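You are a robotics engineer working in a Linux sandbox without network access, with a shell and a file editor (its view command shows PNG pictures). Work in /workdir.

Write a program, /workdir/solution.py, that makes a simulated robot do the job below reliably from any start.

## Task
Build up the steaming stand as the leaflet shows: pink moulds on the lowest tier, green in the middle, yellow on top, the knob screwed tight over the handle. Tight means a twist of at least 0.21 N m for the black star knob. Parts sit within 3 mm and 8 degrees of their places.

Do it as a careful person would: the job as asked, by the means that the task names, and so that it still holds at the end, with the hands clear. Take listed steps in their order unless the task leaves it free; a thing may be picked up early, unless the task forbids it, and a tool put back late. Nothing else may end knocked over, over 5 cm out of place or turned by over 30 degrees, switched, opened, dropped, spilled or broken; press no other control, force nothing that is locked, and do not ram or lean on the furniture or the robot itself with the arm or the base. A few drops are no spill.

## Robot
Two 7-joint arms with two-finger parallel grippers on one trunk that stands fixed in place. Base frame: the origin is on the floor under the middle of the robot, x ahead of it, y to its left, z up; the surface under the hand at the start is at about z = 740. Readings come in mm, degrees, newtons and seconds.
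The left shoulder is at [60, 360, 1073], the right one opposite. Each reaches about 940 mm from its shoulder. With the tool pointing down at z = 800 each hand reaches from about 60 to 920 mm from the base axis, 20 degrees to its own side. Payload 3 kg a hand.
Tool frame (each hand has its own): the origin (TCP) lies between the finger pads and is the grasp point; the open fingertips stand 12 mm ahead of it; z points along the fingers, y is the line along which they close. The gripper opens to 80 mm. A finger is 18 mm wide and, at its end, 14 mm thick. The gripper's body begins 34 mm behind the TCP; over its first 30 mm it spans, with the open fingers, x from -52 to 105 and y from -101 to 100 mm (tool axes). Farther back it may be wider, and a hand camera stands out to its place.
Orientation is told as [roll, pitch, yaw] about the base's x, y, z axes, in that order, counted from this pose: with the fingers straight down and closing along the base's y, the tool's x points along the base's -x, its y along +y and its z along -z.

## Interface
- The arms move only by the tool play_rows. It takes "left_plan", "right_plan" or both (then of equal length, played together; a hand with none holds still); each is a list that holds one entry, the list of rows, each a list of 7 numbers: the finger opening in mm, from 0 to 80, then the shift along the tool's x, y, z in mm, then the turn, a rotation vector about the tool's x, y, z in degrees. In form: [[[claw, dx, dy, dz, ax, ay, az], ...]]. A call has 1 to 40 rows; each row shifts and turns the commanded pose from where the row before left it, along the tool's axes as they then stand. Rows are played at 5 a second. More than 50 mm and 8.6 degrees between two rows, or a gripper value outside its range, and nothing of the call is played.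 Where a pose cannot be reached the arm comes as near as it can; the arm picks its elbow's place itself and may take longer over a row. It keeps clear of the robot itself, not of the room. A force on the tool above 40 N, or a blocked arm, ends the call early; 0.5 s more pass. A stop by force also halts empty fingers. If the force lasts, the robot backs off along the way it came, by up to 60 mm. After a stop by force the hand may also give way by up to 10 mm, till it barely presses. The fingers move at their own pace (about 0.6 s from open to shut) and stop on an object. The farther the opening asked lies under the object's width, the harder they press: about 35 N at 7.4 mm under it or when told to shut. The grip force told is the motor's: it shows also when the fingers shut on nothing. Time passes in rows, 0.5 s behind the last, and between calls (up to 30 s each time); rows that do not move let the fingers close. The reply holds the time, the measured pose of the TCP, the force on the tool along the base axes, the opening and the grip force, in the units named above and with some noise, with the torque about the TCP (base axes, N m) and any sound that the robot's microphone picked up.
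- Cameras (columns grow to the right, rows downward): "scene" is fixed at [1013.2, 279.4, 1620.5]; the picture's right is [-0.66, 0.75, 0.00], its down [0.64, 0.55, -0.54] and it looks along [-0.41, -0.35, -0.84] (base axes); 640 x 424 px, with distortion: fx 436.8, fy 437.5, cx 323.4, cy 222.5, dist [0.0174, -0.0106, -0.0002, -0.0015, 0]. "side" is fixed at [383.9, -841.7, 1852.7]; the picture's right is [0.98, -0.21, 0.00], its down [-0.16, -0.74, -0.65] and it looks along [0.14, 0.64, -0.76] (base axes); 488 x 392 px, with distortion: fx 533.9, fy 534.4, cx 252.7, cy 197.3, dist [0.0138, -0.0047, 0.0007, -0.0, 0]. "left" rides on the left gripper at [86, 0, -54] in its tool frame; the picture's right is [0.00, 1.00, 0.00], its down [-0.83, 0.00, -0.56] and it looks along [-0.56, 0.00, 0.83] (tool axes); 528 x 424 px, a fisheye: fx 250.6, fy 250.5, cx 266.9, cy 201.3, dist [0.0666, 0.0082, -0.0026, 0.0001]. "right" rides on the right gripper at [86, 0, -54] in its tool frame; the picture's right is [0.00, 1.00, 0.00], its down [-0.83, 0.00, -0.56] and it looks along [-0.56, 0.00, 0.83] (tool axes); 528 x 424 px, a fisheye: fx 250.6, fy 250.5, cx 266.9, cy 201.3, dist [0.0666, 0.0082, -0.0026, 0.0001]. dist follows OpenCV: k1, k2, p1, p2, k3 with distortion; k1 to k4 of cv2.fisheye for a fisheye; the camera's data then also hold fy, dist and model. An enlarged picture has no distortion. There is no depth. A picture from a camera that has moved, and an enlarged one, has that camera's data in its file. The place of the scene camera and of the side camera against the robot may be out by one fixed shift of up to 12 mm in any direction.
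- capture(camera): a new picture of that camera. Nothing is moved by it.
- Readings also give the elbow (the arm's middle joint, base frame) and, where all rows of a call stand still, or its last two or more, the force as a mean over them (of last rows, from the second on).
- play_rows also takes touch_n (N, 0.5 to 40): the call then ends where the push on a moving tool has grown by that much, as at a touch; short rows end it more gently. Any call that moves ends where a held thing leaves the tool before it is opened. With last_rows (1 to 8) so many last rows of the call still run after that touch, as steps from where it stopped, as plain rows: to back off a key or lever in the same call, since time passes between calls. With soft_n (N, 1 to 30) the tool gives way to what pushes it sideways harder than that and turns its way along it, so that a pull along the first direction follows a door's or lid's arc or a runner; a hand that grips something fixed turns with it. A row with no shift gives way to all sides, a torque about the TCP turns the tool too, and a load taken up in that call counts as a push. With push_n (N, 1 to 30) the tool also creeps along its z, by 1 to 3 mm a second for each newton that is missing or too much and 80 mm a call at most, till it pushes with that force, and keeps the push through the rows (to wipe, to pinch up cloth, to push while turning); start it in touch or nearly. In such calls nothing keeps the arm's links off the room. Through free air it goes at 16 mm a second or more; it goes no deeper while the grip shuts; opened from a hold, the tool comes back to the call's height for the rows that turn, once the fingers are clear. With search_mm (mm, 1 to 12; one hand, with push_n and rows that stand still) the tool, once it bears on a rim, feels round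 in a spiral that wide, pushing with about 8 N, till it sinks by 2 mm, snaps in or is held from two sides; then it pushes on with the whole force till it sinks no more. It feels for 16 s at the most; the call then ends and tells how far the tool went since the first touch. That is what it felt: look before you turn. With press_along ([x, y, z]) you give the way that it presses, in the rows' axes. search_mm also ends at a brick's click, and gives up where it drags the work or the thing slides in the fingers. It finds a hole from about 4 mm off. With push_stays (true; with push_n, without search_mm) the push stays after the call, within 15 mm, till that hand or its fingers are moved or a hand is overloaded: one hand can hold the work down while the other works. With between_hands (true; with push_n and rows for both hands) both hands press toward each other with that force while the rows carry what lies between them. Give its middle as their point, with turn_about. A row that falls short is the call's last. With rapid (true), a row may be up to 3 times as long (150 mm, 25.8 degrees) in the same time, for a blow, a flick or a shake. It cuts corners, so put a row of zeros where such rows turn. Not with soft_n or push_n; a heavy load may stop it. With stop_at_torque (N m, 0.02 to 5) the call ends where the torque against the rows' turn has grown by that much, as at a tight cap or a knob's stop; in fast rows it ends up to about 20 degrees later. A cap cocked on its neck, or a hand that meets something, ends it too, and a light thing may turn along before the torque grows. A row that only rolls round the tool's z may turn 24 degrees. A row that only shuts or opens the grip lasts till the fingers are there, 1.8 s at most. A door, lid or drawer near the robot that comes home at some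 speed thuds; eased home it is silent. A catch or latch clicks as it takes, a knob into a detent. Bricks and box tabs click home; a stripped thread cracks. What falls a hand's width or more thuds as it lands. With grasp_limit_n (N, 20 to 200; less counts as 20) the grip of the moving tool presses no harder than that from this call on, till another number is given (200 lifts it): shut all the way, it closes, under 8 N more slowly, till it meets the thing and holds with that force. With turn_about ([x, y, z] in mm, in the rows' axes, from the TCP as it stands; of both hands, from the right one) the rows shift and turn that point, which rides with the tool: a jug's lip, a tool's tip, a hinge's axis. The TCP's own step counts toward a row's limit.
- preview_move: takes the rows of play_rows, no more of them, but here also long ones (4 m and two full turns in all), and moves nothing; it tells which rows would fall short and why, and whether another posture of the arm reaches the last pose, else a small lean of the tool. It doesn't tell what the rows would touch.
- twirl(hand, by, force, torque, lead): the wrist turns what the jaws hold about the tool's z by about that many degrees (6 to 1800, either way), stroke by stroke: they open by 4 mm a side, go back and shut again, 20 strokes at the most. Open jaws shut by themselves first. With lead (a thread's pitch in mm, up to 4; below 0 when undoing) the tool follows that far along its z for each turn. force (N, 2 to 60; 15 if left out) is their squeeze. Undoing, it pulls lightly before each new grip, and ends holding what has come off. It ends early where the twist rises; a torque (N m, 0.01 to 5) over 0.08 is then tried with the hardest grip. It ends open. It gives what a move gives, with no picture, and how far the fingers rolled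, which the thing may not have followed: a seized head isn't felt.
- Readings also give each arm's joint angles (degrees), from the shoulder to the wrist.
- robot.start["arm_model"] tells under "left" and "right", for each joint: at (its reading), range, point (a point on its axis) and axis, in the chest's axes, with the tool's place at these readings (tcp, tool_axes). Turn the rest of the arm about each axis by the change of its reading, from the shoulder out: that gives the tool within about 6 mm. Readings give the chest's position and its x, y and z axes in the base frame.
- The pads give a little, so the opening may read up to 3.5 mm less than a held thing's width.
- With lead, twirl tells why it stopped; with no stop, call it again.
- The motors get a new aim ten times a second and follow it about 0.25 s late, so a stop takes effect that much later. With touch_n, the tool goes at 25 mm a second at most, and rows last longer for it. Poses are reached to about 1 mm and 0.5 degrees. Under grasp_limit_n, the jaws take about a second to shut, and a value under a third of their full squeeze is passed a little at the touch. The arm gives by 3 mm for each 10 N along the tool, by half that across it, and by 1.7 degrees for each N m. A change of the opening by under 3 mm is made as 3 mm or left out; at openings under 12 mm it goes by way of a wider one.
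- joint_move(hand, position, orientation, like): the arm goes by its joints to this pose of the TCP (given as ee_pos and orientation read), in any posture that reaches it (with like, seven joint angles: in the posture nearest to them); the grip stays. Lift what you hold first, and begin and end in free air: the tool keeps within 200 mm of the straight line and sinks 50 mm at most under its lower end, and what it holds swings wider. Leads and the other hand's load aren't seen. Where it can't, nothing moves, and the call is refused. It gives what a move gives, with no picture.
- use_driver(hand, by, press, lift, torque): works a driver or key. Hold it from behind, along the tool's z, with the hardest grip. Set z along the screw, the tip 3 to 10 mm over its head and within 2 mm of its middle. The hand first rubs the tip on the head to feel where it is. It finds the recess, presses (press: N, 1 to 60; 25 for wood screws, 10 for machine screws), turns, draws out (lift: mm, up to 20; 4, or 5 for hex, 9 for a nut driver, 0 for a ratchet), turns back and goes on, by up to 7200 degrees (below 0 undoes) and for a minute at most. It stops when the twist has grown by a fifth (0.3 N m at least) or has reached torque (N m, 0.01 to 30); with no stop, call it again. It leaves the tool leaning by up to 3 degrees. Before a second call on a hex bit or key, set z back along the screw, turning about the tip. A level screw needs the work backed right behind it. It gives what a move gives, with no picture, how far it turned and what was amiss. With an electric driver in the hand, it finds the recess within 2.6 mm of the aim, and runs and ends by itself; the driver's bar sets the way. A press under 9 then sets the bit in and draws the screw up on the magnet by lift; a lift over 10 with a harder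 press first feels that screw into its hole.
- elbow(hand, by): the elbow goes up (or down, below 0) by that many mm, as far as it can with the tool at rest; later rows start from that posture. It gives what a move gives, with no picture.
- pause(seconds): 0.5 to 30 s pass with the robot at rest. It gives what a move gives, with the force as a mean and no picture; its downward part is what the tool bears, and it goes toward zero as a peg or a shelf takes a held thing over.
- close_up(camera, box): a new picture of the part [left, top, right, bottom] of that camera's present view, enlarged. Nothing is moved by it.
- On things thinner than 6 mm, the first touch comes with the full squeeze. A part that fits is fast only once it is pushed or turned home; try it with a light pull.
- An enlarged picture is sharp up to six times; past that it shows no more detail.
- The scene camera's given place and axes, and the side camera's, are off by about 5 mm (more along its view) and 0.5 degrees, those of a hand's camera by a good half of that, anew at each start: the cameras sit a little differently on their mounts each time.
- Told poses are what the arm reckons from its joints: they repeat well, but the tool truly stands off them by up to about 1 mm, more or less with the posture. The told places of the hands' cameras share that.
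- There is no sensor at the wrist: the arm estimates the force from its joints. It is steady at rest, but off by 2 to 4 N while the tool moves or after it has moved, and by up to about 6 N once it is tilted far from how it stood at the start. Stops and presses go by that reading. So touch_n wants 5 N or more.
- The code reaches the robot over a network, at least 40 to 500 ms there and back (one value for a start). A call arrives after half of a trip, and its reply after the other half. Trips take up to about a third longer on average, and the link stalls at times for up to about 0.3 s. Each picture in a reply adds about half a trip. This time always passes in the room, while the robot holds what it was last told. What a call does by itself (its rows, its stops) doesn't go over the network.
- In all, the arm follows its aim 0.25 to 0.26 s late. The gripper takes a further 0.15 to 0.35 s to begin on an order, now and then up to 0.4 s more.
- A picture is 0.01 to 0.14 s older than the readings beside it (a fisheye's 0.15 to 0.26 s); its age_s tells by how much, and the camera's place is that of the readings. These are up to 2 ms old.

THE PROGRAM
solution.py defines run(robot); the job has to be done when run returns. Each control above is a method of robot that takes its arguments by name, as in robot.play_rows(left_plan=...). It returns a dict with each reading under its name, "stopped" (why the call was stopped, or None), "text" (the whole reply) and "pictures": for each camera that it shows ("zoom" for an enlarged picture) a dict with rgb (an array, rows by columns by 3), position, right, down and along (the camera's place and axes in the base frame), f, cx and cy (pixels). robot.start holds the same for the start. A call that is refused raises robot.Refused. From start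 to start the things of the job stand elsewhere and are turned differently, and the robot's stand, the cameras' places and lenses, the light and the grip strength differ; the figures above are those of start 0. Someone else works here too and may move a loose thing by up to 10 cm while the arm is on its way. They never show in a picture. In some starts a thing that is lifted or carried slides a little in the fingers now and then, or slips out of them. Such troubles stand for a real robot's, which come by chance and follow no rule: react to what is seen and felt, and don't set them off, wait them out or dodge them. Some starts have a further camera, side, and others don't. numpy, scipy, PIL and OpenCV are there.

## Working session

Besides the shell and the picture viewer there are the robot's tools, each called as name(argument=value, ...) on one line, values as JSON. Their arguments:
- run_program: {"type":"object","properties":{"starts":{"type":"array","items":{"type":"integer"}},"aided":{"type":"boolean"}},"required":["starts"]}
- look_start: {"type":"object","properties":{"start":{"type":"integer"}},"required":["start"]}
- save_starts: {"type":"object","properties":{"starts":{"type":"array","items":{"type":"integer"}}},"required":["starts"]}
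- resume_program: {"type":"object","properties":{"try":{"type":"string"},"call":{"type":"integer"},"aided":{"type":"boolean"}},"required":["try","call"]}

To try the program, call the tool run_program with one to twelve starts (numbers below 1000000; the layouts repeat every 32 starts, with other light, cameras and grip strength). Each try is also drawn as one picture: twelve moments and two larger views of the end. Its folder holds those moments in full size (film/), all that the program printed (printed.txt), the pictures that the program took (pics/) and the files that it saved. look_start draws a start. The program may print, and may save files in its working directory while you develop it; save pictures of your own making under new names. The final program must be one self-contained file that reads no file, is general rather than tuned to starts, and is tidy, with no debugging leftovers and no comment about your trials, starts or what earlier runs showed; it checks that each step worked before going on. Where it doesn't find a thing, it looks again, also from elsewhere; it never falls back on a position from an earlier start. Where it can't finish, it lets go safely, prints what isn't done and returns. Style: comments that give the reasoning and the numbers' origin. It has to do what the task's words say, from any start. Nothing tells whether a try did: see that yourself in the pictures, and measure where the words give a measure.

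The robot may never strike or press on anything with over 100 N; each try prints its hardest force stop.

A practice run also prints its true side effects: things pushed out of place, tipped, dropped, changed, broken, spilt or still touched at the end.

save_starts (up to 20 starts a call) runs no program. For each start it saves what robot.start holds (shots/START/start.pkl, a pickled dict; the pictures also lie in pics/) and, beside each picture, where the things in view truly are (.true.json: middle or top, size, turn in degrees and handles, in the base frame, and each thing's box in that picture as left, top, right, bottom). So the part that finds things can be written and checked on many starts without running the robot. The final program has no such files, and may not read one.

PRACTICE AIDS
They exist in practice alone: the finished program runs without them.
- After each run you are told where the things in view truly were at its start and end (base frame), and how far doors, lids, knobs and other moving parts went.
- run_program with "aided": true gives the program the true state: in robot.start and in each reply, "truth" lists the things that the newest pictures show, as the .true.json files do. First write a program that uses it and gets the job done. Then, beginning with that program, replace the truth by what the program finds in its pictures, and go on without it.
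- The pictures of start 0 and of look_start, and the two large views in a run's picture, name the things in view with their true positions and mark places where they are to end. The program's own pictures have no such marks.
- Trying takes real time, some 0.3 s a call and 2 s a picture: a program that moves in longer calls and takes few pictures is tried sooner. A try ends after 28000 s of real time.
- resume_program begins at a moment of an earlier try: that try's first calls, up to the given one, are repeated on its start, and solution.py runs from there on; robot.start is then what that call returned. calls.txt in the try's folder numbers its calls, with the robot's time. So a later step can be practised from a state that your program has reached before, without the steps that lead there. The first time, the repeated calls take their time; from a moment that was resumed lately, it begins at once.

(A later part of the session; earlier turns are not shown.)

```bash
cd /workdir; cat dev/src/30_vision.py
```

```text
# ---------------------------------------------------------------------------------------------
# Seeing. Colour tells roughly where a part may be; its outline, laid over the picture's edges,
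# tells whether it is there and exactly how it stands.
# ---------------------------------------------------------------------------------------------
# A part's outline is rows of: point, direction of the edge, outward normal of the wall at that
# edge, and when the edge shows clearly: always, with the wall turned away, with it facing us, or
# with the line of sight grazing it.
ALWAYS, AWAY, FACING, GRAZING = range(4)


def loop(points, shows, hollow=False):
    """The outline rows of a closed level curve that runs counter-clockwise."""
    along = np.roll(points, -1, 0) - np.roll(points, 1, 0)
    along /= np.linalg.norm(along, axis=1, keepdims=True)
    return np.c_[points, along, np.cross(along, [0, 0, -1 if hollow else 1]), np.full(len(points), shows)]


def line(start, end, count, outward=(0, 0, 0), shows=ALWAYS):
    along = np.subtract(end, start) / np.linalg.norm(np.subtract(end, start))
    return np.c_[np.linspace(start, end, count), np.tile([*along, *outward, shows], (count, 1))]


def around(rows, count):
    """The rows, repeated evenly round the part's axis."""
    spins = [turn(z=360 * k / count).T for k in range(count)]
    return np.vstack([np.c_[rows[:, :3] @ s, rows[:, 3:6] @ s, rows[:, 6:9] @ s, rows[:, 9]] for s in spins])


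def wall(radius, bottom, top, count):
    """The sides of an upright cylinder."""
    return around(line((radius, 0, bottom + 1), (radius, 0, top - 1), count, (1, 0, 0), GRAZING), 60)


def square(width, z, count):
    return around(line((width / 2, -0.38 * width, z), (width / 2, 0.38 * width, z), count), 4)


def star(radius, z):
    """The knob's lobed outline, with a lobe along x; the valleys lie 7 % deeper."""
    points = circle(radius, z, 64)
    points[:, :2] *= 0.965 + 0.035 * np.cos(np.arange(64) * 2 * np.pi * KNOB_LOBES / 64)[:, None]
    return points


def outlines():
    # A ring is so thin that its upper and lower edges blur together where its wall is in sight.
    ring = np.vstack([loop(circle(RING_OUT, RING_H, 48, RINGS[0]), AWAY),
                      loop(circle(RING_IN, RING_H, 48, RINGS[0]), AWAY, hollow=True)])
    side = [line((16, y, HANDLE_H - 1), (52, y, HANDLE_H - 1), 12, (0, np.sign(y), 0))
            for y in (-HANDLE_W / 2, HANDLE_W / 2)]
    end = line((HANDLE_L / 2, -6, HANDLE_H - 1), (HANDLE_L / 2, 6, HANDLE_H - 1), 8, (1, 0, 0))
    return {
        "mould": np.vstack([loop(circle(MOULD_R, MOULD_H, 72), AWAY), loop(circle(MOULD_R, MOULD_FOOT, 72), FACING),
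                            wall(MOULD_R, MOULD_FOOT, MOULD_H, 7)]),
        "tier": np.vstack([around(ring[np.hypot(*ring[:, :2].T) > 27], 4), square(HOLE, HUB_H, 6),
                           loop(circle(HUB_R, HUB_H - 1, 24), AWAY)]),
        "post": np.vstack([loop(circle(STUD_R - 0.9, STUD_TOP, 32), ALWAYS), square(POST, POST_TOP, 8),
                           loop(circle(STUD_R, STUD_TOP - 1, 32), AWAY)]),
        "handle": np.vstack([around(np.vstack([*side, end]), 2), square(HOLE, HANDLE_H, 6),
                             loop(circle(HANDLE_R, HANDLE_H, 24), AWAY)]),
        "knob": np.vstack([loop(star(KNOB_R - 2, KNOB_H), ALWAYS), loop(star(KNOB_R, KNOB_H - 2.2), ALWAYS),
                           loop(star(KNOB_R, KNOB_COLLAR), FACING), loop(circle(STUD_R, KNOB_H, 24), ALWAYS)]),
    }


OUTLINES = outlines()


def chroma(rgb):
    """Red against green, and yellow against blue: logarithms of ratios, which shadows leave alone."""
    tone = np.log(cv2.GaussianBlur(rgb.astype(np.float32), (0, 0), 0.8) + 6)
    return np.dstack([tone[..., 0] - tone[..., 1], tone[..., :2].mean(2) - tone[..., 2]])


def sample(image, pixels):
    pixels = pixels.astype(np.float32)
    return cv2.remap(image, pixels[..., 0], pixels[..., 1], cv2.INTER_LINEAR, borderMode=cv2.BORDER_REPLICATE)


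def level_grid(low, high, z, step):
    x, y = np.meshgrid(*[np.arange(a, b + 1e-6, step) for a, b in zip(low, high)], indexing="ij")
    return np.dstack([x, y, np.full_like(x, z)])


class View:
    """A picture of a hand's camera, with the hand as it stood."""
    # Each material's bearing in the plane of chroma(), seen from the table's brown: middle and
    # half width. The steel parts and the black knob are both grey.
    HUES = {"pink": (-35, 32), "green": (172, 24), "yellow": (96, 24), "grey": (235, 24), "wood": (22, 38)}

    def __init__(self, picture, hand):
        self.picture, self.hand, self.rgb = picture, hand, picture["rgb"]
        self.told = (picture["position"] - np.array([0, 0, hand.bias]),
                     np.stack([picture[k] for k in ("right", "down", "along")], 1))
        self.tool = hand.pose[:3].copy(), hand.axes.copy(), hand.width
        tone = np.log(cv2.GaussianBlur(self.rgb.astype(np.float32), (0, 0), 1.0) + 12)
        # Parts differ from their background more surely in colour than in brightness.
        self.tone = 2 * tone - tone.mean(2, keepdims=True)
        self.slopes = np.gradient(self.tone, axis=(1, 0))
        tint = chroma(self.rgb) - hand.brown
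        self.strength = ((np.hypot(tint[..., 0], tint[..., 1]) - 0.07) / 0.07).clip(0, 1)
        self.hue = np.degrees(np.arctan2(tint[..., 1], tint[..., 0]))
        # The noodles' coils look like a mould's rim, so edges inside a mould's colour do not count.
        brush = cv2.getStructuringElement(cv2.MORPH_ELLIPSE, (5, 5))
        self.noodles = np.max([cv2.erode(cv2.dilate(self.cover(c), brush), brush, iterations=4) for c in COLOURS], 0)

    def camera(self, mount=None):
        mount = self.hand.mount if mount is None else mount
        return self.told[0] + self.told[1] @ mount[:3], self.told[1] @ turn(*mount[3:])

    @property
    def eye(self):
        return self.camera()[0]

    def project(self, points, mount=None):
        eye, axes = self.camera(mount)
        local = (points - eye) @ axes
        picture, off = self.picture, np.hypot(local[..., 0], local[..., 1]) + 1e-9
        if picture.get("model") == "fisheye":
            angle = np.arctan2(off, local[..., 2])
            scale = angle * np.polyval([*picture["dist"][::-1], 1], angle ** 2) / off
        else:
            scale = 1 / local[..., 2].clip(1e-3)
        focal = picture["f"], picture.get("fy", picture["f"])
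        return local[..., :2] * scale[..., None] * focal + (picture["cx"], picture["cy"])

    def shows(self, points, things=()):
        """Which points lie in the picture, hidden neither by the hand nor by the things."""
        eye, axes = self.camera()
        pixels, rays = self.project(points), eye - points
        length = np.linalg.norm(rays, axis=-1)
        seen = (pixels > 4).all(-1) & (pixels < np.array(self.rgb.shape[1::-1]) - 5).all(-1)
        seen &= -rays @ axes[:, 2] > 0.52 * length  # the fisheye's circle ends 60 degrees out
        at, tool, width = self.tool
        start, inverse = (points - at) @ tool, 1 / (rays @ tool + 1e-9)
        for low, high in hand_boxes(width)[[0, *range(-6, 0)]]:
            enter, leave = (low - start) * inverse, (high - start) * inverse
            seen &= np.minimum(enter, leave).max(-1).clip(0.02) > np.maximum(enter, leave).min(-1)
        for thing in things:
            start, way = (points - thing.at) @ thing.axes, rays @ thing.axes + 1e-9
            # Rings and the stand's foot are so flat that they hide next to nothing.
            for x, y, radius, bottom, top in (row for row in SOLIDS[thing.kind] if row[4] - row[3] > FOOT_H + 1):
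                first, last = np.sort([(z - start[..., 2]) / way[..., 2] for z in (bottom, top)], 0).clip(0, 1)
                off, level = start[..., :2] - (x, y), way[..., :2]
                nearest = (-(off * level).sum(-1) / (level ** 2).sum(-1)).clip(first, last)
                through = np.linalg.norm(off + nearest[..., None] * level, axis=-1) < radius - 0.3
                seen &= ~(through & ((last - first) * length > 2))
        return seen

    def cover(self, material):
        """How surely each pixel shows that material, 0 to 1; with None, anything but the table."""
        if material is None:
            return self.strength
        middle, half = self.HUES[material]
        return (self.strength * ((half - np.abs(wrap(self.hue - middle))) / 8 + 0.5).clip(0, 1)).astype(np.float32)

    def outline(self, things, others=None):
        """The things' edges that show from here: points and directions. With others, hidden ones are left out."""
        rows = [np.c_[t.points(o[:, :3]), o[:, 3:6] @ t.axes.T, o[:, 6:9] @ t.axes.T, o[:, 9]]
                for t in things for o in [OUTLINES[t.kind]]]
        rows = np.vstack(rows)
        rays = self.eye - rows[:, :3]
        facing = (rays * rows[:, 6:9]).sum(1) / np.linalg.norm(rays, axis=1)
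        grazing = abs(facing) < 0.053 * np.linalg.norm(np.cross(rays, rows[:, 3:6]), axis=1) / np.linalg.norm(rays, axis=1)
        rows = rows[np.choose(rows[:, 9].astype(int), [True, facing < 0.04, facing > 0.1, grazing])]
        if others is not None:
            # The cylinders that stand for a handle or a knob are too coarse to tell what they hide of it.
            rows = rows[self.shows(rows[:, :3], [*others, *(t for t in things if t.kind not in ("handle", "knob"))])]
        return rows[:, :3], rows[:, 3:6]

    def edges(self, points, along, reach):
        """Searches across the outline for edges that run like it, up to reach pixels away.

        Returns the points' pixels and normals, and for steps along each normal the offset and
        the weight of an edge (0 where there is none).
        """
        pixels = self.project(points)
        run = self.project(points + 0.05 * along) - pixels
        normals = run[:, ::-1] * (1, -1) / np.linalg.norm(run, axis=1, keepdims=True)
        steps = np.arange(-2 * int(reach) - 3, 2 * int(reach) + 4) / 2
        track = pixels[:, None] + normals[:, None] * steps[:, None]
        dx, dy = (sample(slope, track) for slope in self.slopes)
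        nx, ny = normals[:, 0, None, None], normals[:, 1, None, None]
        across, askew = np.linalg.norm(dx * nx + dy * ny, axis=2), np.linalg.norm(dx * ny - dy * nx, axis=2)
        across = cv2.GaussianBlur(across, (5, 1), 1.0)
        before, here, after = across[:, :-2], across[:, 1:-1], across[:, 2:]
        # 0.012 per pixel is about what the pictures' grain reaches.
        peak = (here > before) & (here >= after) & (here > 0.012) & (here > 1.7 * askew[:, 1:-1])
        peak &= sample(self.noodles, track[:, 1:-1]) < 0.5
        offsets = steps[1:-1] + 0.25 * (after - before) / np.where(peak, 2 * here - before - after, np.inf)
        return pixels, normals, offsets, peak * here / (here + 0.03)


def shifted(things, pivot, shift, spin):
    return [t.moved(pivot + shift + spin @ (t.at - pivot), spin @ t.axes) for t in things]


def sweep(view, things, reach, turns):
    """Slides and turns the things, as one, over the table; returns them where their outline fits best."""
    step, middle = 1.25, things[0].at
    points, _ = view.outline(things)
    z = np.median(points[:, 2])

    def flat(points):
        return (view.eye + (points - view.eye) * ((z - view.eye[2]) / (points[:, 2:] - view.eye[2])))[:, :2]

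    size = int(np.linalg.norm(flat(points) - middle[:2], axis=1).max() / step) + 8
    slide = int(reach / step)
    half = (size + slide) * step
    tone = sample(view.tone, view.project(level_grid(middle[:2] - half, middle[:2] + half, z, step)))
    dx, dy = np.gradient(tone, axis=(0, 1))
    # Doubled angles make an edge count the same whichever side is the brighter.
    field = np.dstack([(dx * dx - dy * dy).sum(2), (2 * dx * dy).sum(2)])
    field = cv2.GaussianBlur(field / ((dx * dx + dy * dy).sum(2, keepdims=True) + 0.04 ** 2), (0, 0), 0.8)
    best = (-np.inf, things)
    for angle in turns:
        turned = shifted(things, middle, 0, turn(z=angle))
        points, along = view.outline(turned)
        run = flat(points + along) - flat(points)
        double = 2 * np.arctan2(run[:, 1], run[:, 0])
        cells = np.round((flat(points) - middle[:2]) / step).astype(int).clip(-size, size) + size
        pattern = np.zeros((2 * size + 1, 2 * size + 1, 2), np.float32)
        np.add.at(pattern, tuple(cells.T), -np.c_[np.cos(double), np.sin(double)] / len(points))
        scores = cv2.matchTemplate(field, pattern, cv2.TM_CCORR)
        if scores.max() > best[0]:
            cell = np.array(np.unravel_index(scores.argmax(), scores.shape))
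            best = (scores.max(), shifted(turned, middle, np.r_[(cell - slide) * step, 0], np.eye(3)))
    return best[1]


@dataclass
class Fit:
    """Where the things are, which share of their outline has an edge under it, and how much of it is in sight."""
    things: list
    match: float = 0.0
    sight: float = 0.0
    pairs: tuple = ()  # the matched points in the first thing's axes, their pixels and their normals

    @property
    def thing(self):
        return self.things[0]


def fit(view, things, spread, others=(), bearing=0.0):
    """Moves the things, as one, onto the picture's edges.

    spread tells how far off they may be: along x, y, z and about x, y, z, with x at that bearing.
    """
    spread, basis, moved = np.array(spread, float) + 1e-3, turn(z=bearing), np.zeros(6)
    trials = np.random.default_rng(0).uniform(-1, 1, (2500, 6))
    trials[0] = 0
    # First a search among many trial poses, which neighbouring edges cannot lead astray; then
    # least squares on the nearest edges.
    for share, scale in ((1, 0), (0.5, 0), (0.25, 0), (0, 3), (0, 2), (0, 1.4), (0, 1), (0, 1)):
        points, along = view.outline(things, others)
        if len(points) < 12:
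            return Fit(things)
        pivot = things[0].points(OUTLINES[things[0].kind][:, :3].mean(0))
        ways = [np.tile(axis, (len(points), 1)) for axis in basis.T]
        ways += [np.radians(np.cross(axis, points - pivot)) for axis in basis.T]
        flow = np.stack([view.project(points + 0.1 * way) - view.project(points) for way in ways], -1) * 10 * spread
        reach = min(share * np.abs(flow).sum(2).max() / 1.5, 120) + 2 * scale + 2
        pixels, normals, offsets, weights = view.edges(points, along, reach)
        local = (points - things[0].at) @ things[0].axes
        gain = (flow * normals[..., None]).sum(1)
        if share:
            moves = share * gain @ trials.T
            blur = max(0.22 * moves.std(), 0.8) * 2
            ramp = np.arange(-int(2 * blur), int(2 * blur) + 1)
            padded = np.pad(weights, ((0, 0), (ramp[-1], ramp[-1])))
            near = np.max([padded[:, k:k + weights.shape[1]] * np.exp(-0.5 * (r / blur) ** 2)
                           for k, r in enumerate(ramp)], 0)
            cells = np.round(2 * moves + weights.shape[1] // 2).astype(int).clip(0, weights.shape[1] - 1)
            scores = np.take_along_axis(near, cells, 1).mean(0) - 0.01 * ((moved + share * trials) ** 2).sum(1)
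            change = share * trials[scores.argmax()]
        else:
            nearest = (weights / (1 + (offsets / scale) ** 2)).argmax(1)[:, None]
            offset, weight = (np.take_along_axis(a, nearest, 1)[:, 0] for a in (offsets, weights))
            trust = weight / (1 + (offset / scale) ** 2)
            change = np.linalg.solve(gain.T @ (trust[:, None] * gain) + 4 * np.eye(6),
                                     gain.T @ (trust * offset) - 4 * moved)
        moved += change
        change *= spread
        things = shifted(things, pivot, basis @ change[:3], turn(*basis @ change[3:]))
    # An edge counts if it lies within a pixel or, in enlarged pictures, within the 0.3 mm that the sizes are good to.
    pixel = np.linalg.norm(pivot - view.eye) / view.picture["f"]
    hit = (weight > 0) & (np.abs(offset) < max(1.0, 0.3 / pixel))
    return Fit(things, hit.mean(), len(points) / len(view.outline(things)[0]),
               (local[hit], (pixels + offset[:, None] * normals)[hit], normals[hit]))


def solve_mount(sightings, height):
    """How a camera truly sits on its hand, from views of one tier at a known height.

    Returns the mount, how much too high the arm tells its own place, and the largest
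    disagreement that is left between the views.
    """
    first = sightings[0][1].thing

    def misses(x):
        mount, slips = x[:6], x[10:].reshape(-1, 3)
        # The mount is off by some 4 mm and 0.3 degrees, each told pose by a quarter of a millimetre.
        rows = [mount / (4, 4, 6, 0.3, 0.3, 0.3), [(x[8] - height) / 1.5], slips.ravel() / 0.25]
        for (view, found), slip in zip(sightings, slips):
            local, pixels, normals = found.pairs
            yaw = x[9] + 90 * np.round((found.thing.yaw - x[9]) / 90)
            points = x[6:9] + slip + local @ turn(z=yaw).T
            rows.append(((view.project(points, mount) - pixels) * normals).sum(1) / 2)
        return np.concatenate(rows)

    x = least_squares(misses, np.r_[np.zeros(6), first.at, first.yaw, np.zeros(3 * len(sightings))]).x
    return x[:6], x[8] - height, np.abs(x[10:]).max()


# How each part is searched for: its material, the height and radius of its patch of colour, how
# much of that patch it fills at least, how far it may lie from the patch's middle, and its turns.
LOOKS = {
    "mould": (None, 20, 24, 0.55, 12, [0]),
    "tier": ("grey", 3, 76, 0.16, 36, range(0, 90, 4)),
    "handle": ("wood", 12, 48, 0.08, 30, range(0, 180, 5)),
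    "knob": ("grey", 18, 13, 0.45, 10, range(0, 45, 9)),
}
# The least share of a part's outline that must match. The true part gives 0.7 or more.
SURE = {"mould": 0.45, "tier": 0.58, "handle": 0.55, "knob": 0.55, "post": 0.5}


def patches(view, material, z, radius, fill, known, count):
    """The middles of the best patches of that material on bare table, outside the known things."""
    step = 3.0
    grid = level_grid(view.eye[:2] - 390, view.eye[:2] + 390, z, step)
    rays = view.eye - grid
    # Seen more than 55 degrees from above, parts hide each other and their outlines flatten.
    free = view.shows(grid, known) & (np.hypot(rays[..., 0], rays[..., 1]) < 1.43 * rays[..., 2])
    cover = sample(view.cover(material), view.project(grid)) * free

    def total(image, reach):
        ticks = np.arange(-int(reach / step), int(reach / step) + 1) * step
        disc = (np.hypot(*np.meshgrid(ticks, ticks)) <= reach).astype(np.float32)
        return cv2.filter2D(image.astype(np.float32), -1, disc, borderType=cv2.BORDER_CONSTANT), disc.sum()

    inside, area = total(cover, radius)
    (near, near_area), (far, far_area) = total(cover, radius + 14), total(cover, radius + 26)
    score, middles = inside / area - 0.7 * (far - near) / (far_area - near_area), []
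    score[(grid[..., :2] < WORKSPACE[0]).any(2) | (grid[..., :2] > WORKSPACE[1]).any(2)] = -1
    while len(middles) < count and score.max() > fill:
        middles.append(grid[np.unravel_index(score.argmax(), score.shape)])
        score[np.linalg.norm(grid - middles[-1], axis=2) < 1.3 * radius + 10] = -1
    return middles


def tinted(view, thing, others=()):
    """The share of the thing's top that shows its own colour."""
    rim, _ = view.outline([thing], others)
    if thing.kind == "tier":
        top = thing.points(np.vstack([circle((RING_IN + RING_OUT) / 2, RING_H, 12, ring) for ring in RINGS]))
    else:
        middle = thing.points([0, 0, OUTLINES[thing.kind][0, 2]])
        top = middle + 0.7 * (rim - middle)
    top = top[view.shows(top, others)]
    cover = view.cover(thing.colour or LOOKS[thing.kind][0])
    return sample(cover, view.project(top)[None]).mean() if len(top) else 0.0


def find_near(view, guess, reach, others=()):
    """The part as it lies within reach of the guess, or None."""
    turns = LOOKS[guess.kind][-1]
    found = fit(view, sweep(view, [guess], reach, turns), (3, 3, 0, 0, 0, 5 * (len(turns) > 1)), others)
    sure = found.sight > 0.45 and found.match > SURE[guess.kind] and tinted(view, found.thing, others) > 0.4
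    return found.thing if sure else None


def spot(view, kind, colour, count, known):
    """Up to count parts of that kind and colour that lie upright on the table and are not yet known."""
    material, height, radius, fill, reach, _ = LOOKS[kind]
    found = []
    for middle in patches(view, colour or material, TABLE + height, radius, fill, known, count + 5):
        guess, closer = Thing(kind, np.r_[middle[:2], TABLE], colour=colour), view
        if len(found) == count or overlaps(guess, known + found):
            continue
        if kind in ("handle", "knob"):  # other things look much like these unless they are enlarged
            closer = view.hand.look(circle(radius + reach, middle[2], 12, middle))
        thing = find_near(closer, guess, reach, known)
        if thing and not overlaps(thing, known + found):
            found.append(thing)
    return found


def overlaps(thing, others):
    """Whether the thing's middle lies within one of the others."""
    return any((np.hypot(*(c[:, :2] - thing.at[:2]).T) < c[:, 2]).any() for c in map(Thing.cylinders, others))
```

```bash
cd /workdir; cat dev/src/40_job.py | head -420
```

```text
# ---------------------------------------------------------------------------------------------
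# The job.
# ---------------------------------------------------------------------------------------------
@dataclass
class Grasp:
    """How a kind of part is taken."""
    width: float    # between the pads
    opening: float  # of the fingers while they come and go
    floor: float    # height on the part that the fingertips stay above
    tilts: dict     # the tilts to choose from, each with what it costs against the best
    twists: tuple   # turns of the part against the hand
    period: float   # turn after which the part may be taken the same way again
    seat_period: float  # and after which it fits its place again
    windows: tuple = ()  # points on the held part through which the stud can be seen


GRASPS = {
    # Leaning away from the post gives the hand room there, and the arm a longer reach.
    "mould": Grasp(2 * MOULD_R, 64, MOULD_FOOT + 2.5, {35: 0, 25: 1, 45: 2, 12: 3, 0: 3, 53: 4}, (0,), 10, 10),
    # At about 50 degrees the post rises between the palm and the camera, so that a tier can be
    # carried all the way down it.
    "tier": Grasp(2 * HUB_R, 40, HUB_H - 22, {50: 0, 53: 0.5, 35: 2, 10: 2}, range(0, 90, 10), 90, 90, np.c_[RINGS, np.zeros(4)]),
    "handle": Grasp(2 * HANDLE_R, 44, 2.5, {35: 0, 25: 1, 12: 2, 0: 2, 45: 3}, (0, -12, 12), 180, 90,
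                    [(x, y, 0) for x in (-40, 40) for y in (-27, 27)]),
    # The wrist can only screw about the tool's z, so the knob goes on with the hand upright.
    "knob": Grasp(1.85 * KNOB_R, 46, 8.0, {0: 0, 20: 1, 35: 1, 48: 2}, (22.5,), 45, 15, circle(70, 0, 72)),
}
HOVER = 55.0  # above a grip: the fingertips then clear everything on the table


def grips(kind):
    """The ways to hold such a part: the part in tool axes, and the cost of each way."""
    grasp, ways = GRASPS[kind], []
    for tilt, cost in grasp.tilts.items():
        axes = tool_axes(np.array([0, 0, 0, 0, tilt]))
        # The part's axis runs through the pads' middle, 3 mm ahead of the TCP; their lowest
        # corner lies 9 mm from there along both x and z.
        height = grasp.floor + 9 * (abs(axes[2, 0]) + abs(axes[2, 2]))
        ways += [(Thing(kind, np.array([0, 0, 3]) - axes[2] * height, axes.T @ turn(z=twist)), cost + abs(twist) * 0.05 * (kind == "handle"))
                 for twist in grasp.twists]
    return ways


class Job:
    def __init__(self, robot):
        self.robot = robot
        self.hands = [Hand(robot, "right"), Hand(robot, "left")]
        self.stand = []  # the post with its foot, its fixed tier, then each part as it is put on
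        self.loose = []  # the parts that lie on the table
        self.span = None  # of the parts on the table: least y, greatest y, greatest x

    # ----- What is known of the table -----

    def needed(self):
        """How many of each part are still off the stand."""
        counts = {("tier", ""): 3, **{("mould", colour): 4 for colour in COLOURS}, ("handle", ""): 1, ("knob", ""): 1}
        return {key: n - sum((t.kind, t.colour) == key for t in self.stand) for key, n in counts.items()}

    def missing(self):
        counts = {key: n - sum((t.kind, t.colour) == key for t in self.loose) for key, n in self.needed().items()}
        return {key: n for key, n in counts.items() if n > 0}

    def others(self, *but):
        return [thing for thing in self.stand + self.loose if thing not in but]

    def obstacles(self, *but):
        rows = [thing.cylinders() for thing in self.others(*but)]
        if self.span is None:  # until the table is surveyed, anything low may be anywhere
            return np.vstack(rows + [[600, 0, 2000, TABLE, TABLE + 70]])
        # Other people's things stand around the parts' patch; a cylinder this wide acts as a wall.
        right, left, far, wide = *self.span, 1e4
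        return np.vstack(rows + [[600, right - 110 - wide, wide, TABLE, TABLE + 40],
                                 [600, left + 110 + wide, wide, TABLE, TABLE + 70],
                                 [far + 90 + wide, 0, wide, TABLE, TABLE + 120]])

    def top(self):
        """The highest tier so far, with the moulds in it."""
        first = max(k for k, thing in enumerate(self.stand) if thing.kind == "tier")
        return [thing for thing in self.stand[first:] if thing.kind in ("tier", "mould")]

    def follow(self, before, after):
        """Moves the whole stand as one of its parts was seen to have moved."""
        spin = turn(z=wrap(after.yaw - before.yaw))
        for thing, moved in zip(self.stand, shifted(self.stand, before.at, (after.at - before.at) * (1, 1, 0), spin)):
            thing.at, thing.axes = moved.at, moved.axes

    # ----- Looking -----

    def use(self, hand):
        """Clears the way for this hand by sending the other to rest."""
        for other in self.hands:
            if other is not hand and np.linalg.norm(other.pose[:3] - other.rest[:3]) > 20:
                self.park(other)

    def park(self, hand):
        if not hand.go(hand.rest[None], np.zeros(1), self.obstacles()):
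            raise Blocked(f"the {hand.side} arm finds no way to its resting place")

    def face(self, hand, point, distance=330, yaw=None, tilt=25):
        self.use(hand)
        return hand.face(np.array(point, float), distance, self.obstacles(), hand.pose[3] if yaw is None else yaw, tilt)

    def views(self, near=None):
        """Pictures of the table from above, one place after another; with near, the nearest first."""
        places = [(820, -170), (480, -190), (480, 170), (820, 170), (650, 300), (400, 0), (650, -350), (860, 0),
                  (650, 0), (330, -300), (330, 300), (820, -380), (820, 330)]
        if near is not None:
            places = sorted([tuple(near[:2])] + places, key=lambda place: np.linalg.norm(place - near[:2]))
        for x, y in places:
            for hand in sorted(self.hands, key=lambda hand: -hand.sign * y):
                if self.face(hand, (x, y, TABLE), yaw=180 - hand.sign * np.interp(x, (500, 750), (30, 190))):
                    yield hand.look()
                    break

    def review(self, view):
        """Brings up to date what is known of the loose parts in this picture."""
        for thing in list(self.loose):
            others, ray = self.others(thing), view.eye - thing.at
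            if np.hypot(*ray[:2]) < ray[2] and view.shows(view.outline([thing])[0], others).mean() > 0.9:
                found = find_near(view, thing, 8, others)
                if found:
                    thing.at, thing.axes = found.at, found.axes
                elif tinted(view, thing, others) < 0.5:
                    self.loose.remove(thing)
        for (kind, colour), count in self.missing().items():
            self.loose += spot(view, kind, colour, count, self.others())

    def survey(self, near=None):
        """Looks about until every part that is off the stand is known."""
        for view in self.views(near):
            self.review(view)
            if not self.missing():
                break
        rows = np.vstack([thing.at for thing in self.others()])
        span = rows[:, 1].min(), rows[:, 1].max(), rows[:, 0].max()
        self.span = span if self.span is None else (min(span[0], self.span[0]), *np.maximum(span, self.span)[1:])

    def see_stand(self, view, reach=0, held=()):
        """Fits the top tier near where it was last seen and moves the stand there; False if it is not there."""
        top = self.top()
        guess = sweep(view, top, reach, range(-44, 45, 4) if reach > 20 else (-4, 0, 4)) if reach else top
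        found = fit(view, guess, (4, 4, 0, 0, 0, 4), self.others(*top) + list(held))
        if found.sight < 0.15 or found.match < SURE["tier"]:
            return False
        self.follow(top[0], found.thing)
        return True

    def search_stand(self, view):
        """Looks for the stand anywhere in the picture."""
        if not self.stand:
            self.stand = [Thing("post", np.array([0, 0, TABLE])), Thing("tier", np.array([0, 0, TABLE + LOWEST_TIER]))]
        before = self.stand[0].moved()
        for middle in patches(view, None, (TABLE + self.top()[0].at[2]) / 2, 60, 0.4, [], 4):
            self.follow(self.stand[0], before.moved(middle))
            if self.see_stand(view, 45):
                return True
        self.follow(self.stand[0], before)
        return False

    def find_stand(self):
        if not any(self.search_stand(view) for view in self.views(self.stand[0].at)):
            raise Unfinished("the stand cannot be found")

    def calibrate(self, hand):
        """Finds how the hand's camera truly sits, by viewing the lowest tier from all sides."""
        for _ in range(3):
            sightings = []
            for yaw, tilt, distance in ((10, 0, 270), (100, 25, 330), (200, 0, 270), (200, 45, 250)):
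                tier = self.stand[1]
                if not self.face(hand, tier.at, distance, 180 - hand.sign * yaw, tilt):
                    continue
                view = hand.look(circle(95, tier.at[2], 12, tier.at))
                found = fit(view, sweep(view, [tier], 16, (-4, 0, 4)), (3, 3, 8, 1, 1, 3), self.stand[:1])
                if found.match < SURE["tier"]:
                    self.find_stand()
                    break
                sightings.append((view, found))
            if len(sightings) >= 3:
                mount, bias, discord = solve_mount(sightings, TABLE + LOWEST_TIER)
                if discord < 1.0:  # more means that the stand was moved between the views
                    hand.mount, hand.bias = mount, bias
                    hand.pose[2] -= bias
                    return
        raise Unfinished(f"the {hand.side} camera cannot be calibrated")

    # ----- Choosing -----

    def best_marks(self, hand, ways, place, period, obstacles):
        """For each way to hold a part, the mark of the best pose that has it at that place."""
        sets = [hand.poses_for(held, place, period) for held, _ in ways]
        marks = hand.rate(np.vstack(sets), GRASPS[place.kind].opening, obstacles)
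        return np.array([m.max(initial=-np.inf) for m in np.split(marks, np.cumsum([len(s) for s in sets])[:-1])])

    def options(self, things, seats, on_stand):
        """The marks for taking each thing to each seat, by [thing, seat, hand, way to hold it]."""
        kind = things[0].kind
        grasp, ways = GRASPS[kind], grips(kind)
        takes = np.array([[self.best_marks(hand, ways, thing, grasp.period, self.obstacles(thing))
                           for hand in self.hands] for thing in things])
        puts = np.array([[self.best_marks(hand, ways, seat, grasp.seat_period, self.obstacles())
                          for hand in self.hands] for seat in seats])
        costs = np.array([cost for _, cost in ways])
        if kind == "knob" and on_stand:
            puts[..., costs > 0] = -np.inf
        takes, puts = takes[:, None], puts[None]
        return np.minimum(takes, puts) + 0.2 * (takes + puts) - costs

    def choose(self, things, seats, on_stand=True):
        """The next thing, seat, hand and grip, such that the other things can still reach the other seats."""
        marks = self.options(things, seats, on_stand)
        best = marks.max((2, 3)).clip(-100)
        pairs = [pair for pair in zip(*linear_sum_assignment(-best)) if best[pair] > -100]
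        if not pairs:
            return None
        # The hardest pair goes first, while the tier is still empty around its seat.
        pair = min(pairs, key=lambda pair: best[pair])
        hand, way = np.unravel_index(marks[pair].argmax(), marks[pair].shape)
        return things[pair[0]], seats[pair[1]], self.hands[hand], grips(things[0].kind)[way][0]

    def free_places(self, thing):
        """Places on the table with room for the thing and the fingers, the roomiest near the middle first."""
        grid = level_grid((360, -300), (760, 300), TABLE, 20).reshape(-1, 3)
        size = np.abs(thing.cylinders()[:, :2] - thing.at[:2]).max() * 1.42 + thing.cylinders()[:, 2].max()
        room = clearance(grid[:, None], size, self.obstacles(thing))
        room = np.minimum(room, np.linalg.norm(grid - self.stand[0].at, axis=1) - 190)  # room for the palm
        marks = np.where(room > 12, room.clip(None, 60) - 0.08 * np.linalg.norm(grid[:, :2] - (540, 0), axis=1), -np.inf)
        places = []
        while len(places) < 5 and np.isfinite(marks.max()):
            places.append(Thing(thing.kind, grid[marks.argmax()], colour=thing.colour))
            marks[np.linalg.norm(grid - places[-1].at, axis=1) < 70] = -np.inf
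        return places

    def seats(self, kind, colour):
        """The places on the stand where the next part of that kind may go."""
        post, (tier, *moulds) = self.stand[0], self.top()
        if kind == "mould":
            return [seat for at in tier.points(SEATS) for seat in [Thing(kind, at, colour=colour)] if not overlaps(seat, moulds)]
        height = tier.at[2] + HUB_H + HANDLE_H * (kind == "knob")
        return [Thing(kind, np.r_[post.at[:2], height], post.axes)]

    # ----- Taking and putting down -----

    def approach(self, hand, held, place, period, height, *but):
        """Travels to that height above the best pose that has the held part at that place."""
        poses = hand.poses_for(held, place, period)
        marks = hand.rate(poses, GRASPS[place.kind].opening, self.obstacles(*but))
        marks -= 0.01 * np.abs(poses[:, 3] - hand.pose[3])
        if not hand.go(raised(poses, height), marks, self.obstacles(), poses):
            raise Blocked(f"the {hand.side} arm finds no way with the {place.name}")

    def pick(self, hand, thing, held):
        grasp = GRASPS[thing.kind]
        self.use(hand)
        hand.claw = grasp.opening
        self.approach(hand, held, thing, grasp.period, HOVER, thing)
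        reach = np.abs(OUTLINES[thing.kind][:, :2]).max() + 14
        view = hand.look(np.vstack([circle(reach, z, 12, thing.at) for z in (thing.at[2], thing.at[2] + 26)]))
        found = find_near(view, thing, 12, self.others(thing))
        if not found:
            self.loose.remove(thing)
            raise Blocked(f"the {thing.name} is no longer where it was seen")
        thing.at, thing.axes = found.at, found.axes
        pose = hand.nearest(hand.poses_for(held, thing, grasp.period))
        hand.move(raised(pose, HOVER - 15))
        if hand.move(pose, touch_n=TOUCH):
            raise Blocked(f"the fingers met something on their way down to the {thing.name}")
        hand.grip(0)
        self.loose.remove(thing)
        if not -4.5 < hand.width - grasp.width < 3:  # the pads give by up to 3.5 mm
            raise Blocked(f"the fingers shut to {hand.width:.0f} mm, not on the {thing.name}")
        hand.hold(thing)
        hand.held.at[1] = 0  # the fingers have centred it

    def see_held(self, hand, view=None):
        """Measures how the part sits in the fingers, in which it may have slid or swung."""
        part = hand.carried()
        view = view or hand.look(part.points(OUTLINES[part.kind][:, :3]))
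        slid, swung = (fit(view, [part], spread, (), hand.pose[3]) for spread in ((4, 1, 8, 1, 1.5, 4), (10, 1, 14, 1, 25, 8)))
        found = swung if swung.match > slid.match + 0.12 else slid
        if found.match < SURE[part.kind]:
            raise Blocked(f"the {part.name} does not sit in the fingers as it should")
        hand.hold(found.thing)

    def release(self, hand, height=HOVER):
        """Opens the fingers and lifts them clear; returns the part as it was let go."""
        part = hand.carried()
        hand.held = None
        hand.grip(GRASPS[part.kind].opening)
        hand.move(raised(hand.pose, height))
        return part

    def set_down(self, hand, places):
        """Puts the held part on the table, at the first of the places that the hand can reach."""
        for place in places:
            if np.isfinite(self.best_marks(hand, [(hand.held, 0)], place, 15, self.obstacles())[0]):
                self.approach(hand, hand.held, place, 15, HOVER)
                hand.move(raised(hand.nearest(hand.poses_for(hand.held, place, 15)), -1), touch_n=TOUCH)
                part = self.release(hand)
                self.loose.append(place.moved(axes=turn(z=part.yaw)))
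                return
        raise Blocked(f"there is no room to put down the {hand.held.name}")

    # ----- Putting on -----

    def seat_mould(self, hand, seat):
        """Lowers the held mould into its ring, measuring both anew before each move."""
        tier = self.top()[0]
        ring = (seat.at - tier.at) @ tier.axes
        self.approach(hand, hand.held, seat, 10, 45)
        for _ in range(5):
            view = hand.look(np.vstack([circle(80, tier.at[2], 12, tier.at), hand.carried().points(circle(36, MOULD_H, 12))]))
            self.see_held(hand, view)
            if not self.see_stand(view, held=[hand.carried()]):
                raise Blocked("the stand is no longer where it was seen")
            seat.at = tier.points(ring)
            off = hand.carried().at - seat.at
            log("mould off", off)
            if off[2] < 3 and np.hypot(*off[:2]) < 2.2:
                break
            pose = hand.nearest(hand.poses_for(hand.held, seat, 10))
            hand.move(raised(hand.pose, max(14 - off[2], 0)), raised(pose, 14))
            if not hand.move(raised(pose, -1), touch_n=TOUCH) or hand.pose[2] < pose[2] + 2:
                break
        else:
            raise Blocked(f"the {seat.name} does not go into its ring")
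        self.release(hand)
        view = hand.look(circle(95, tier.at[2] + 10, 12, tier.at))
        self.see_stand(view, held=[seat])
        seat.at = tier.points(ring)
        found = fit(view, [seat], (5, 5, 0, 0, 0, 0), self.others())
        log("seated", found.match, found.thing.at - seat.at, found.thing.lean)
        if found.match < SURE["mould"] or np.linalg.norm(found.thing.at - seat.at) > 2.8:
            raise Blocked(f"the {seat.name} does not sit in its ring")
        self.stand.append(seat.moved(np.r_[found.thing.at[:2], seat.at[2]]))

    def see_post(self, hand):
        post = self.stand[0]
        view = hand.look(np.vstack([circle(12, post.at[2] + z, 8, post.at) for z in (POST_TOP, STUD_TOP)]))
        found = fit(view, [post], (4, 4, 0, 0, 0, 4), self.others(post))
        if found.match < SURE["post"]:
            raise Blocked("the post is no longer where it was seen")
        self.follow(post, found.thing)

    def line_up(self, hand):
        """Brings the held part's hole just over the stud; returns the pose that has it in its place."""
        kind, post = hand.held.kind, self.stand[0]
        grasp, seat = GRASPS[kind], self.seats(kind, "")[0]
        above = TABLE + STUD_TOP + 12 - seat.at[2]
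        poses = hand.poses_for(hand.held, seat, grasp.seat_period)
        marks = hand.rate(poses, grasp.opening, self.obstacles()) - 0.01 * np.abs(poses[:, 3] - hand.pose[3])
        # First the hand stands aside, so that its camera sees the stud through a ring or past the part.
        aside = raised(poses, above)
        for pose in aside:
            eye = pose[:3] + tool_axes(pose) @ hand.eye
            windows = hand.carried(pose).points(grasp.windows)
            ray = windows[np.linalg.norm(windows - eye, axis=1).argmin()] - eye
            pose[:2] += post.at[:2] - (eye + ray * (TABLE + STUD_TOP - eye[2]) / ray[2])[:2]
        if not hand.go(aside, marks, self.obstacles(), poses):
            raise Blocked(f"the {hand.side} arm finds no way to the post with the {kind}")
        self.see_held(hand)
        self.see_post(hand)
        pose = hand.nearest(hand.poses_for(hand.held, self.seats(kind, "")[0], grasp.seat_period))
        hand.move(raised(pose, above), raised(pose, above - 8))
        return pose

    def slide_on(self, hand):
        """Takes the held tier or handle down the square post."""
        pose = self.line_up(hand)
        for _ in range(4):
            hand.move(pose, touch_n=TOUCH)
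            log("left", hand.pose[2] - pose[2])
            if hand.pose[2] < pose[2] + 5:  # the part may have slid this far down in the fingers
                break
            # It bears on the stud or on the post's shoulder: feel round for the hole.
            hand.play(np.zeros((2, 6)), push_n=8, search_mm=2.5, press_along=list(-hand.axes[2]))
            pose[:2] = hand.pose[:2]
        else:
            raise Blocked(f"the {hand.held.name} does not go down the post")
        part = self.release(hand, TABLE + STUD_TOP + 30 - hand.pose[2])
        seat = self.seats(part.kind, "")[0]
        seat.axes = turn(z=part.yaw)
        view = hand.look(seat.points(OUTLINES[part.kind][:, :3]))
        found = fit(view, [seat], (4, 4, 4, 2, 2, 8), self.others())
        log("on", found.match, found.thing.at - seat.at, found.thing.lean, wrap(found.thing.yaw - self.stand[0].yaw, 90))
        if found.match < SURE[part.kind] or abs(found.thing.at[2] - seat.at[2]) > 2.8:
            raise Blocked(f"the {part.name} does not sit on the post")
        self.stand.append(seat.moved(np.r_[found.thing.at[:2], seat.at[2]], turn(z=found.thing.yaw)))

    def screw_on(self, hand):
        pose = self.line_up(hand)
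        hand.move(pose, touch_n=TOUCH)
        log("left", hand.pose[2] - pose[2])
        raise Unfinished("knob")

    # ----- The whole job -----

    def next_part(self):
        """The kind and colour of the part that the leaflet puts on next."""
        tiers = sum(thing.kind == "tier" for thing in self.stand)
        if len(self.top()) < 5:
            return "mould", COLOURS[tiers - 1]
        return "tier" if tiers < 3 else "handle" if self.needed()["handle", ""] else "knob", ""

    def fetch(self, kind, colour):
        """Takes a part of that kind in a grip that can put it on; returns the hand and the seat."""
        if (kind, colour) in self.missing():
            self.survey(self.stand[0].at)
        things = [thing for thing in self.loose if (thing.kind, thing.colour) == (kind, colour)]
        if not things:
            raise Blocked(f"no {colour} {kind} can be found".replace("  ", " "))
        plan = self.choose(things, self.seats(kind, colour))
        if not plan:
            self.relay(things + sorted(set(self.loose) - set(things), key=lambda other: np.linalg.norm(other.at - things[0].at))[:2])
            plan = self.choose([thing for thing in self.loose if thing.name == things[0].name], self.seats(kind, colour))
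        if not plan:
            raise Blocked(f"no grip can put the {things[0].name} on")
        thing, seat, hand, held = plan
        self.pick(hand, thing, held)
```

```bash
cd /workdir; cat dev/src/40_job.py | tail -n +421; cat dev/tails/debug.py dev/tails/t2.py
```

```text
        return hand, seat

    def relay(self, things):
        """Moves the first of the things that can be taken to a roomy place within reach of both hands."""
        for thing in things:
            plan = self.choose([thing], self.free_places(thing), on_stand=False)
            if plan:
                _, place, hand, held = plan
                self.pick(hand, thing, held)
                return self.set_down(hand, [place])

    def clear_stand(self):
        """Moves away the parts that the wide palm could no longer get at once the stand has grown."""
        for thing in list(self.loose):
            if np.linalg.norm(thing.at - self.stand[0].at) < 230:
                level = COLOURS.index(thing.colour) if thing.colour else 1 if thing.kind == "tier" else 2
                tier = self.stand[1].moved(self.stand[1].at + (0, 0, level * HUB_H))
                grown = [tier] + [Thing("mould", at) for at in tier.points(SEATS)]
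                obstacles = np.vstack([self.stand[0].cylinders(), *map(Thing.cylinders, grown)])
                ways, period = grips(thing.kind), GRASPS[thing.kind].period
                if max(self.best_marks(hand, ways, thing, period, obstacles).max() for hand in self.hands) < 11:
                    self.relay([thing])

    def advance(self):
        self.clear_stand()
        kind, colour = self.next_part()
        hand, seat = self.fetch(kind, colour)
        if kind == "mould":
            self.seat_mould(hand, seat)
        elif kind == "knob":
            self.screw_on(hand)
        else:
            self.slide_on(hand)

    def recover(self):
        """After a setback: frees the hands and looks at the stand and the table anew."""
        for hand in self.hands:
            if hand.held is None and hand.claw < 80:
                hand.grip(min(hand.width + 20, 80))
            hand.move(raised(hand.pose, max(TABLE + STUD_TOP + 60 - hand.pose[2], 0)))
            if hand.held:
                self.set_down(hand, self.free_places(hand.carried()))
            hand.claw = 80.0
        self.find_stand()
        self.survey(self.stand[0].at)

    def prepare(self):
        if not any(self.search_stand(View(hand.lens, hand)) for hand in self.hands):
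            self.find_stand()
        for hand in self.hands[::-1]:
            self.calibrate(hand)
        self.survey()

    def build(self):
        setbacks = 0
        while self.needed()["knob", ""]:
            try:
                if setbacks:
                    self.recover()
                self.advance()
                setbacks = 0
            except (Blocked, self.robot.Refused) as reason:
                print(f"Setback: {reason}.")
                setbacks += 1
                if setbacks > PATIENCE:
                    raise Unfinished(reason) from None


TOUCH = 7.0  # the force reading wanders by up to 4 N on the move
PATIENCE = 2


class Unfinished(Exception):
    """The job cannot go on."""


def log(*a):
    pass


def run(robot):
    job = Job(robot)
    try:
        job.prepare()
        job.build()
    except Unfinished as reason:
        print("Not done", reason)


import time as _time, pickle as _pickle, os as _os
from PIL import Image as _Image
np.set_printoptions(suppress=True,precision=2,linewidth=170)
_LOG=open('log.txt','w');_N=[0];_C=[0];_T=[0.0];_QUIET=[0]
def log(*a):
    _print(*[round(float(x),2) if isinstance(x,(float,np.floating)) else x for x in a],file=_LOG,flush=True)
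_print=print
def print(*a):
    _print(f'[{_T[0]:.0f}s c{_C[0]}]',*a);log('PRINT',*a)
def _tt(t): return (t.kind,t.at,t.axes,t.colour)
def _dump(name,view,things,spread,others,bearing):
    h=view.hand
    _pickle.dump((view.picture,view.tool,h.side,h.mount,h.bias,h.brown,[_tt(t) for t in things],spread,[_tt(t) for t in others],bearing),open(name,'wb'))
_fit=fit
def fit(view,things,spread,others=(),bearing=0.0):
    f=_fit(view,things,spread,others,bearing)
    raw=view.picture.get('model')=='fisheye'
    if raw and _QUIET[0]: return f
    _N[0]+=1;n=_N[0]
    log(f'fit {n}',view.hand.side,things[0].name,len(things),'m',float(f.match),'s',float(f.sight),'at',f.thing.at,'yaw',float(f.thing.yaw),'lean',float(f.thing.lean),'d',f.thing.at-things[0].at)
    im=(255*(view.rgb/255.)**0.75).astype(np.uint8).copy()
    for u,w in view.project(view.outline(f.things,others)[0]):
        if abs(u)<3000 and abs(w)<3000: cv2.circle(im,(int(u*8),int(w*8)),8,(255,0,0),-1,cv2.LINE_AA,3)
    cv2.putText(im,f'{n} {things[0].name} {f.match:.2f} {f.sight:.2f}',(4,34),0,0.6,(0,255,255),1,cv2.LINE_AA)
    _Image.fromarray(im).save(f'fit{n:03d}.jpg',quality=85)
    _dump(f'fit{n:03d}.pkl',view,things,spread,others,bearing)
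    return f
_review=Job.review
def _r(self,view):
    _N[0]+=1;n=_N[0];_dump(f'view{n:03d}.pkl',view,self.loose,None,self.stand,0)
    _QUIET[0]=1;t=_time.process_time();_review(self,view);_QUIET[0]=0
    log(f'view {n}',view.hand.side,view.eye,'missing',self.missing(),'cpu',_time.process_time()-t)
Job.review=_r
_play=Hand.play
def _p(self,rows,**o):
    r='?'
    try: r=_play(self,rows,**o);return r
    finally: log(f'  play c{_C[0]}',self.side,len(rows),{k:v for k,v in o.items() if k!='press_along'} or '','->',self.pose,'w',float(self.width),'F',self.force,'J',np.round(self.joints).astype(int),(r or '')[:230].replace('the force on the tool changed by as much as was asked; the commanded pose now lies on','TOUCH@').split('@')[0])
Hand.play=_p
_move=Hand.move
def _m(self,*goals,**o):
    P=[self.pose]
    for g in goals:
        c=g-P[-1];P+=list(np.linspace(P[-1],g,int(max(np.linalg.norm(c[:3])/20,np.hypot(*c[3:])/8))+2)[1:])
    pred=self.arm.follow(self.joints,np.array(P)[None])[0][0,-1]
    r=_move(self,*goals,**o)
    if not r and goals and (np.abs(pred-self.joints).max()>8 or np.abs(goals[-1]-self.pose).max()>2): log('   PRED',np.round(pred-self.joints),'miss',self.pose-goals[-1])
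    return r
Hand.move=_m
class _Robot:
    def __init__(s,r): s._r=r;s.start=r.start;s.Refused=r.Refused;s.last=None
    def __getattr__(s,k):
        f=getattr(s._r,k)
        def g(**a):
            _C[0]+=1;r=f(**a);_T[0]=r.get('clock',_T[0]);s.last=r
            if k not in('play_rows','capture','close_up') or 'search_mm' in a or 'stop_at_torque' in a: log('   CALL',k,{x:y for x,y in a.items() if 'plan' not in x},'|',r['stopped'],'|',' '.join(l for l in r['text'].split('\n') if not l.startswith(('left_','right_','chest','clock')))[:500])
            snd=[l for l in r['text'].split('\n') if 'sound' in l.lower() or 'heard' in l.lower()]
            if snd: log('   SOUND',snd)
            return r
        return g
def _state(J):
    return dict(stand=[_tt(t) for t in J.stand],loose=[_tt(t) for t in J.loose],span=J.span,
                hands=[{k:(_tt(v) if isinstance(v,Thing) else v.__dict__ if k=='arm' else v) for k,v in h.__dict__.items() if k!='robot'} for h in J.hands])
def _restore(robot,path):
    S=_pickle.load(open(path,'rb'));J=Job.__new__(Job);J.robot=robot;J.span=S['span']
    J.stand=[Thing(*t) for t in S['stand']];J.loose=[Thing(*t) for t in S['loose']];J.hands=[]
    for d in S['hands']:
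        h=Hand.__new__(Hand);h.__dict__.update(d);h.robot=robot
        h.arm=Linkage.__new__(Linkage);h.arm.__dict__.update(d['arm']);h.held=d['held'] and Thing(*d['held']);J.hands.append(h)
    _C[0]=int(path.split('state')[-1].split('.')[0])
    return J
def _mark(name):
    f=getattr(Job,name)
    def g(self,*a,**k):
        _pickle.dump(_state(self),open(f'state{_C[0]}.pkl','wb'))
        log(f'== {name} c{_C[0]} t={_T[0]:.0f}',*[(x.name,x.at) if isinstance(x,Thing) else x.side if isinstance(x,Hand) else x for x in a[:2]])
        return f(self,*a,**k)
    setattr(Job,name,g)
for _n in ('advance','recover','pick','screw_on','slide_on'): _mark(_n)
_run=run
def run(robot):
    _run(_Robot(robot))


def run(robot):
    robot=_Robot(robot);J=_restore(robot,'/workdir/runs/013_start1/state112.pkl')
    J.survey()
    hd=[t for t in J.loose if t.kind=='handle'][0];h=J.hands[0]
    for k,(yaw,tilt,d) in enumerate(((180,0,160),(260,0,200),(340,0,160),(120,20,200),(220,40,170),(300,0,250))):
        if J.face(h,hd.at,d,yaw,tilt): _dump(f'handle{k}.pkl',h.look(hd.points(OUTLINES['handle'][:,:3]*1.1)),[hd],None,[],0)
    post=J.stand[0]
    for k,(yaw,tilt,d) in enumerate(((180,0,150),(260,0,150),(340,0,150),(220,40,150))):
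        if J.face(h,post.at+(0,0,STUD_TOP),d,yaw,tilt): _dump(f'post{k}.pkl',h.look(np.vstack([circle(12, post.at[2] + z, 8, post.at) for z in (POST_TOP, STUD_TOP)])),[post],None,[],0)
    for kind in ('tier','tier','handle','knob'):
        hand,seat=J.fetch(kind,'')
        (J.screw_on if kind=='knob' else J.slide_on)(hand)
```

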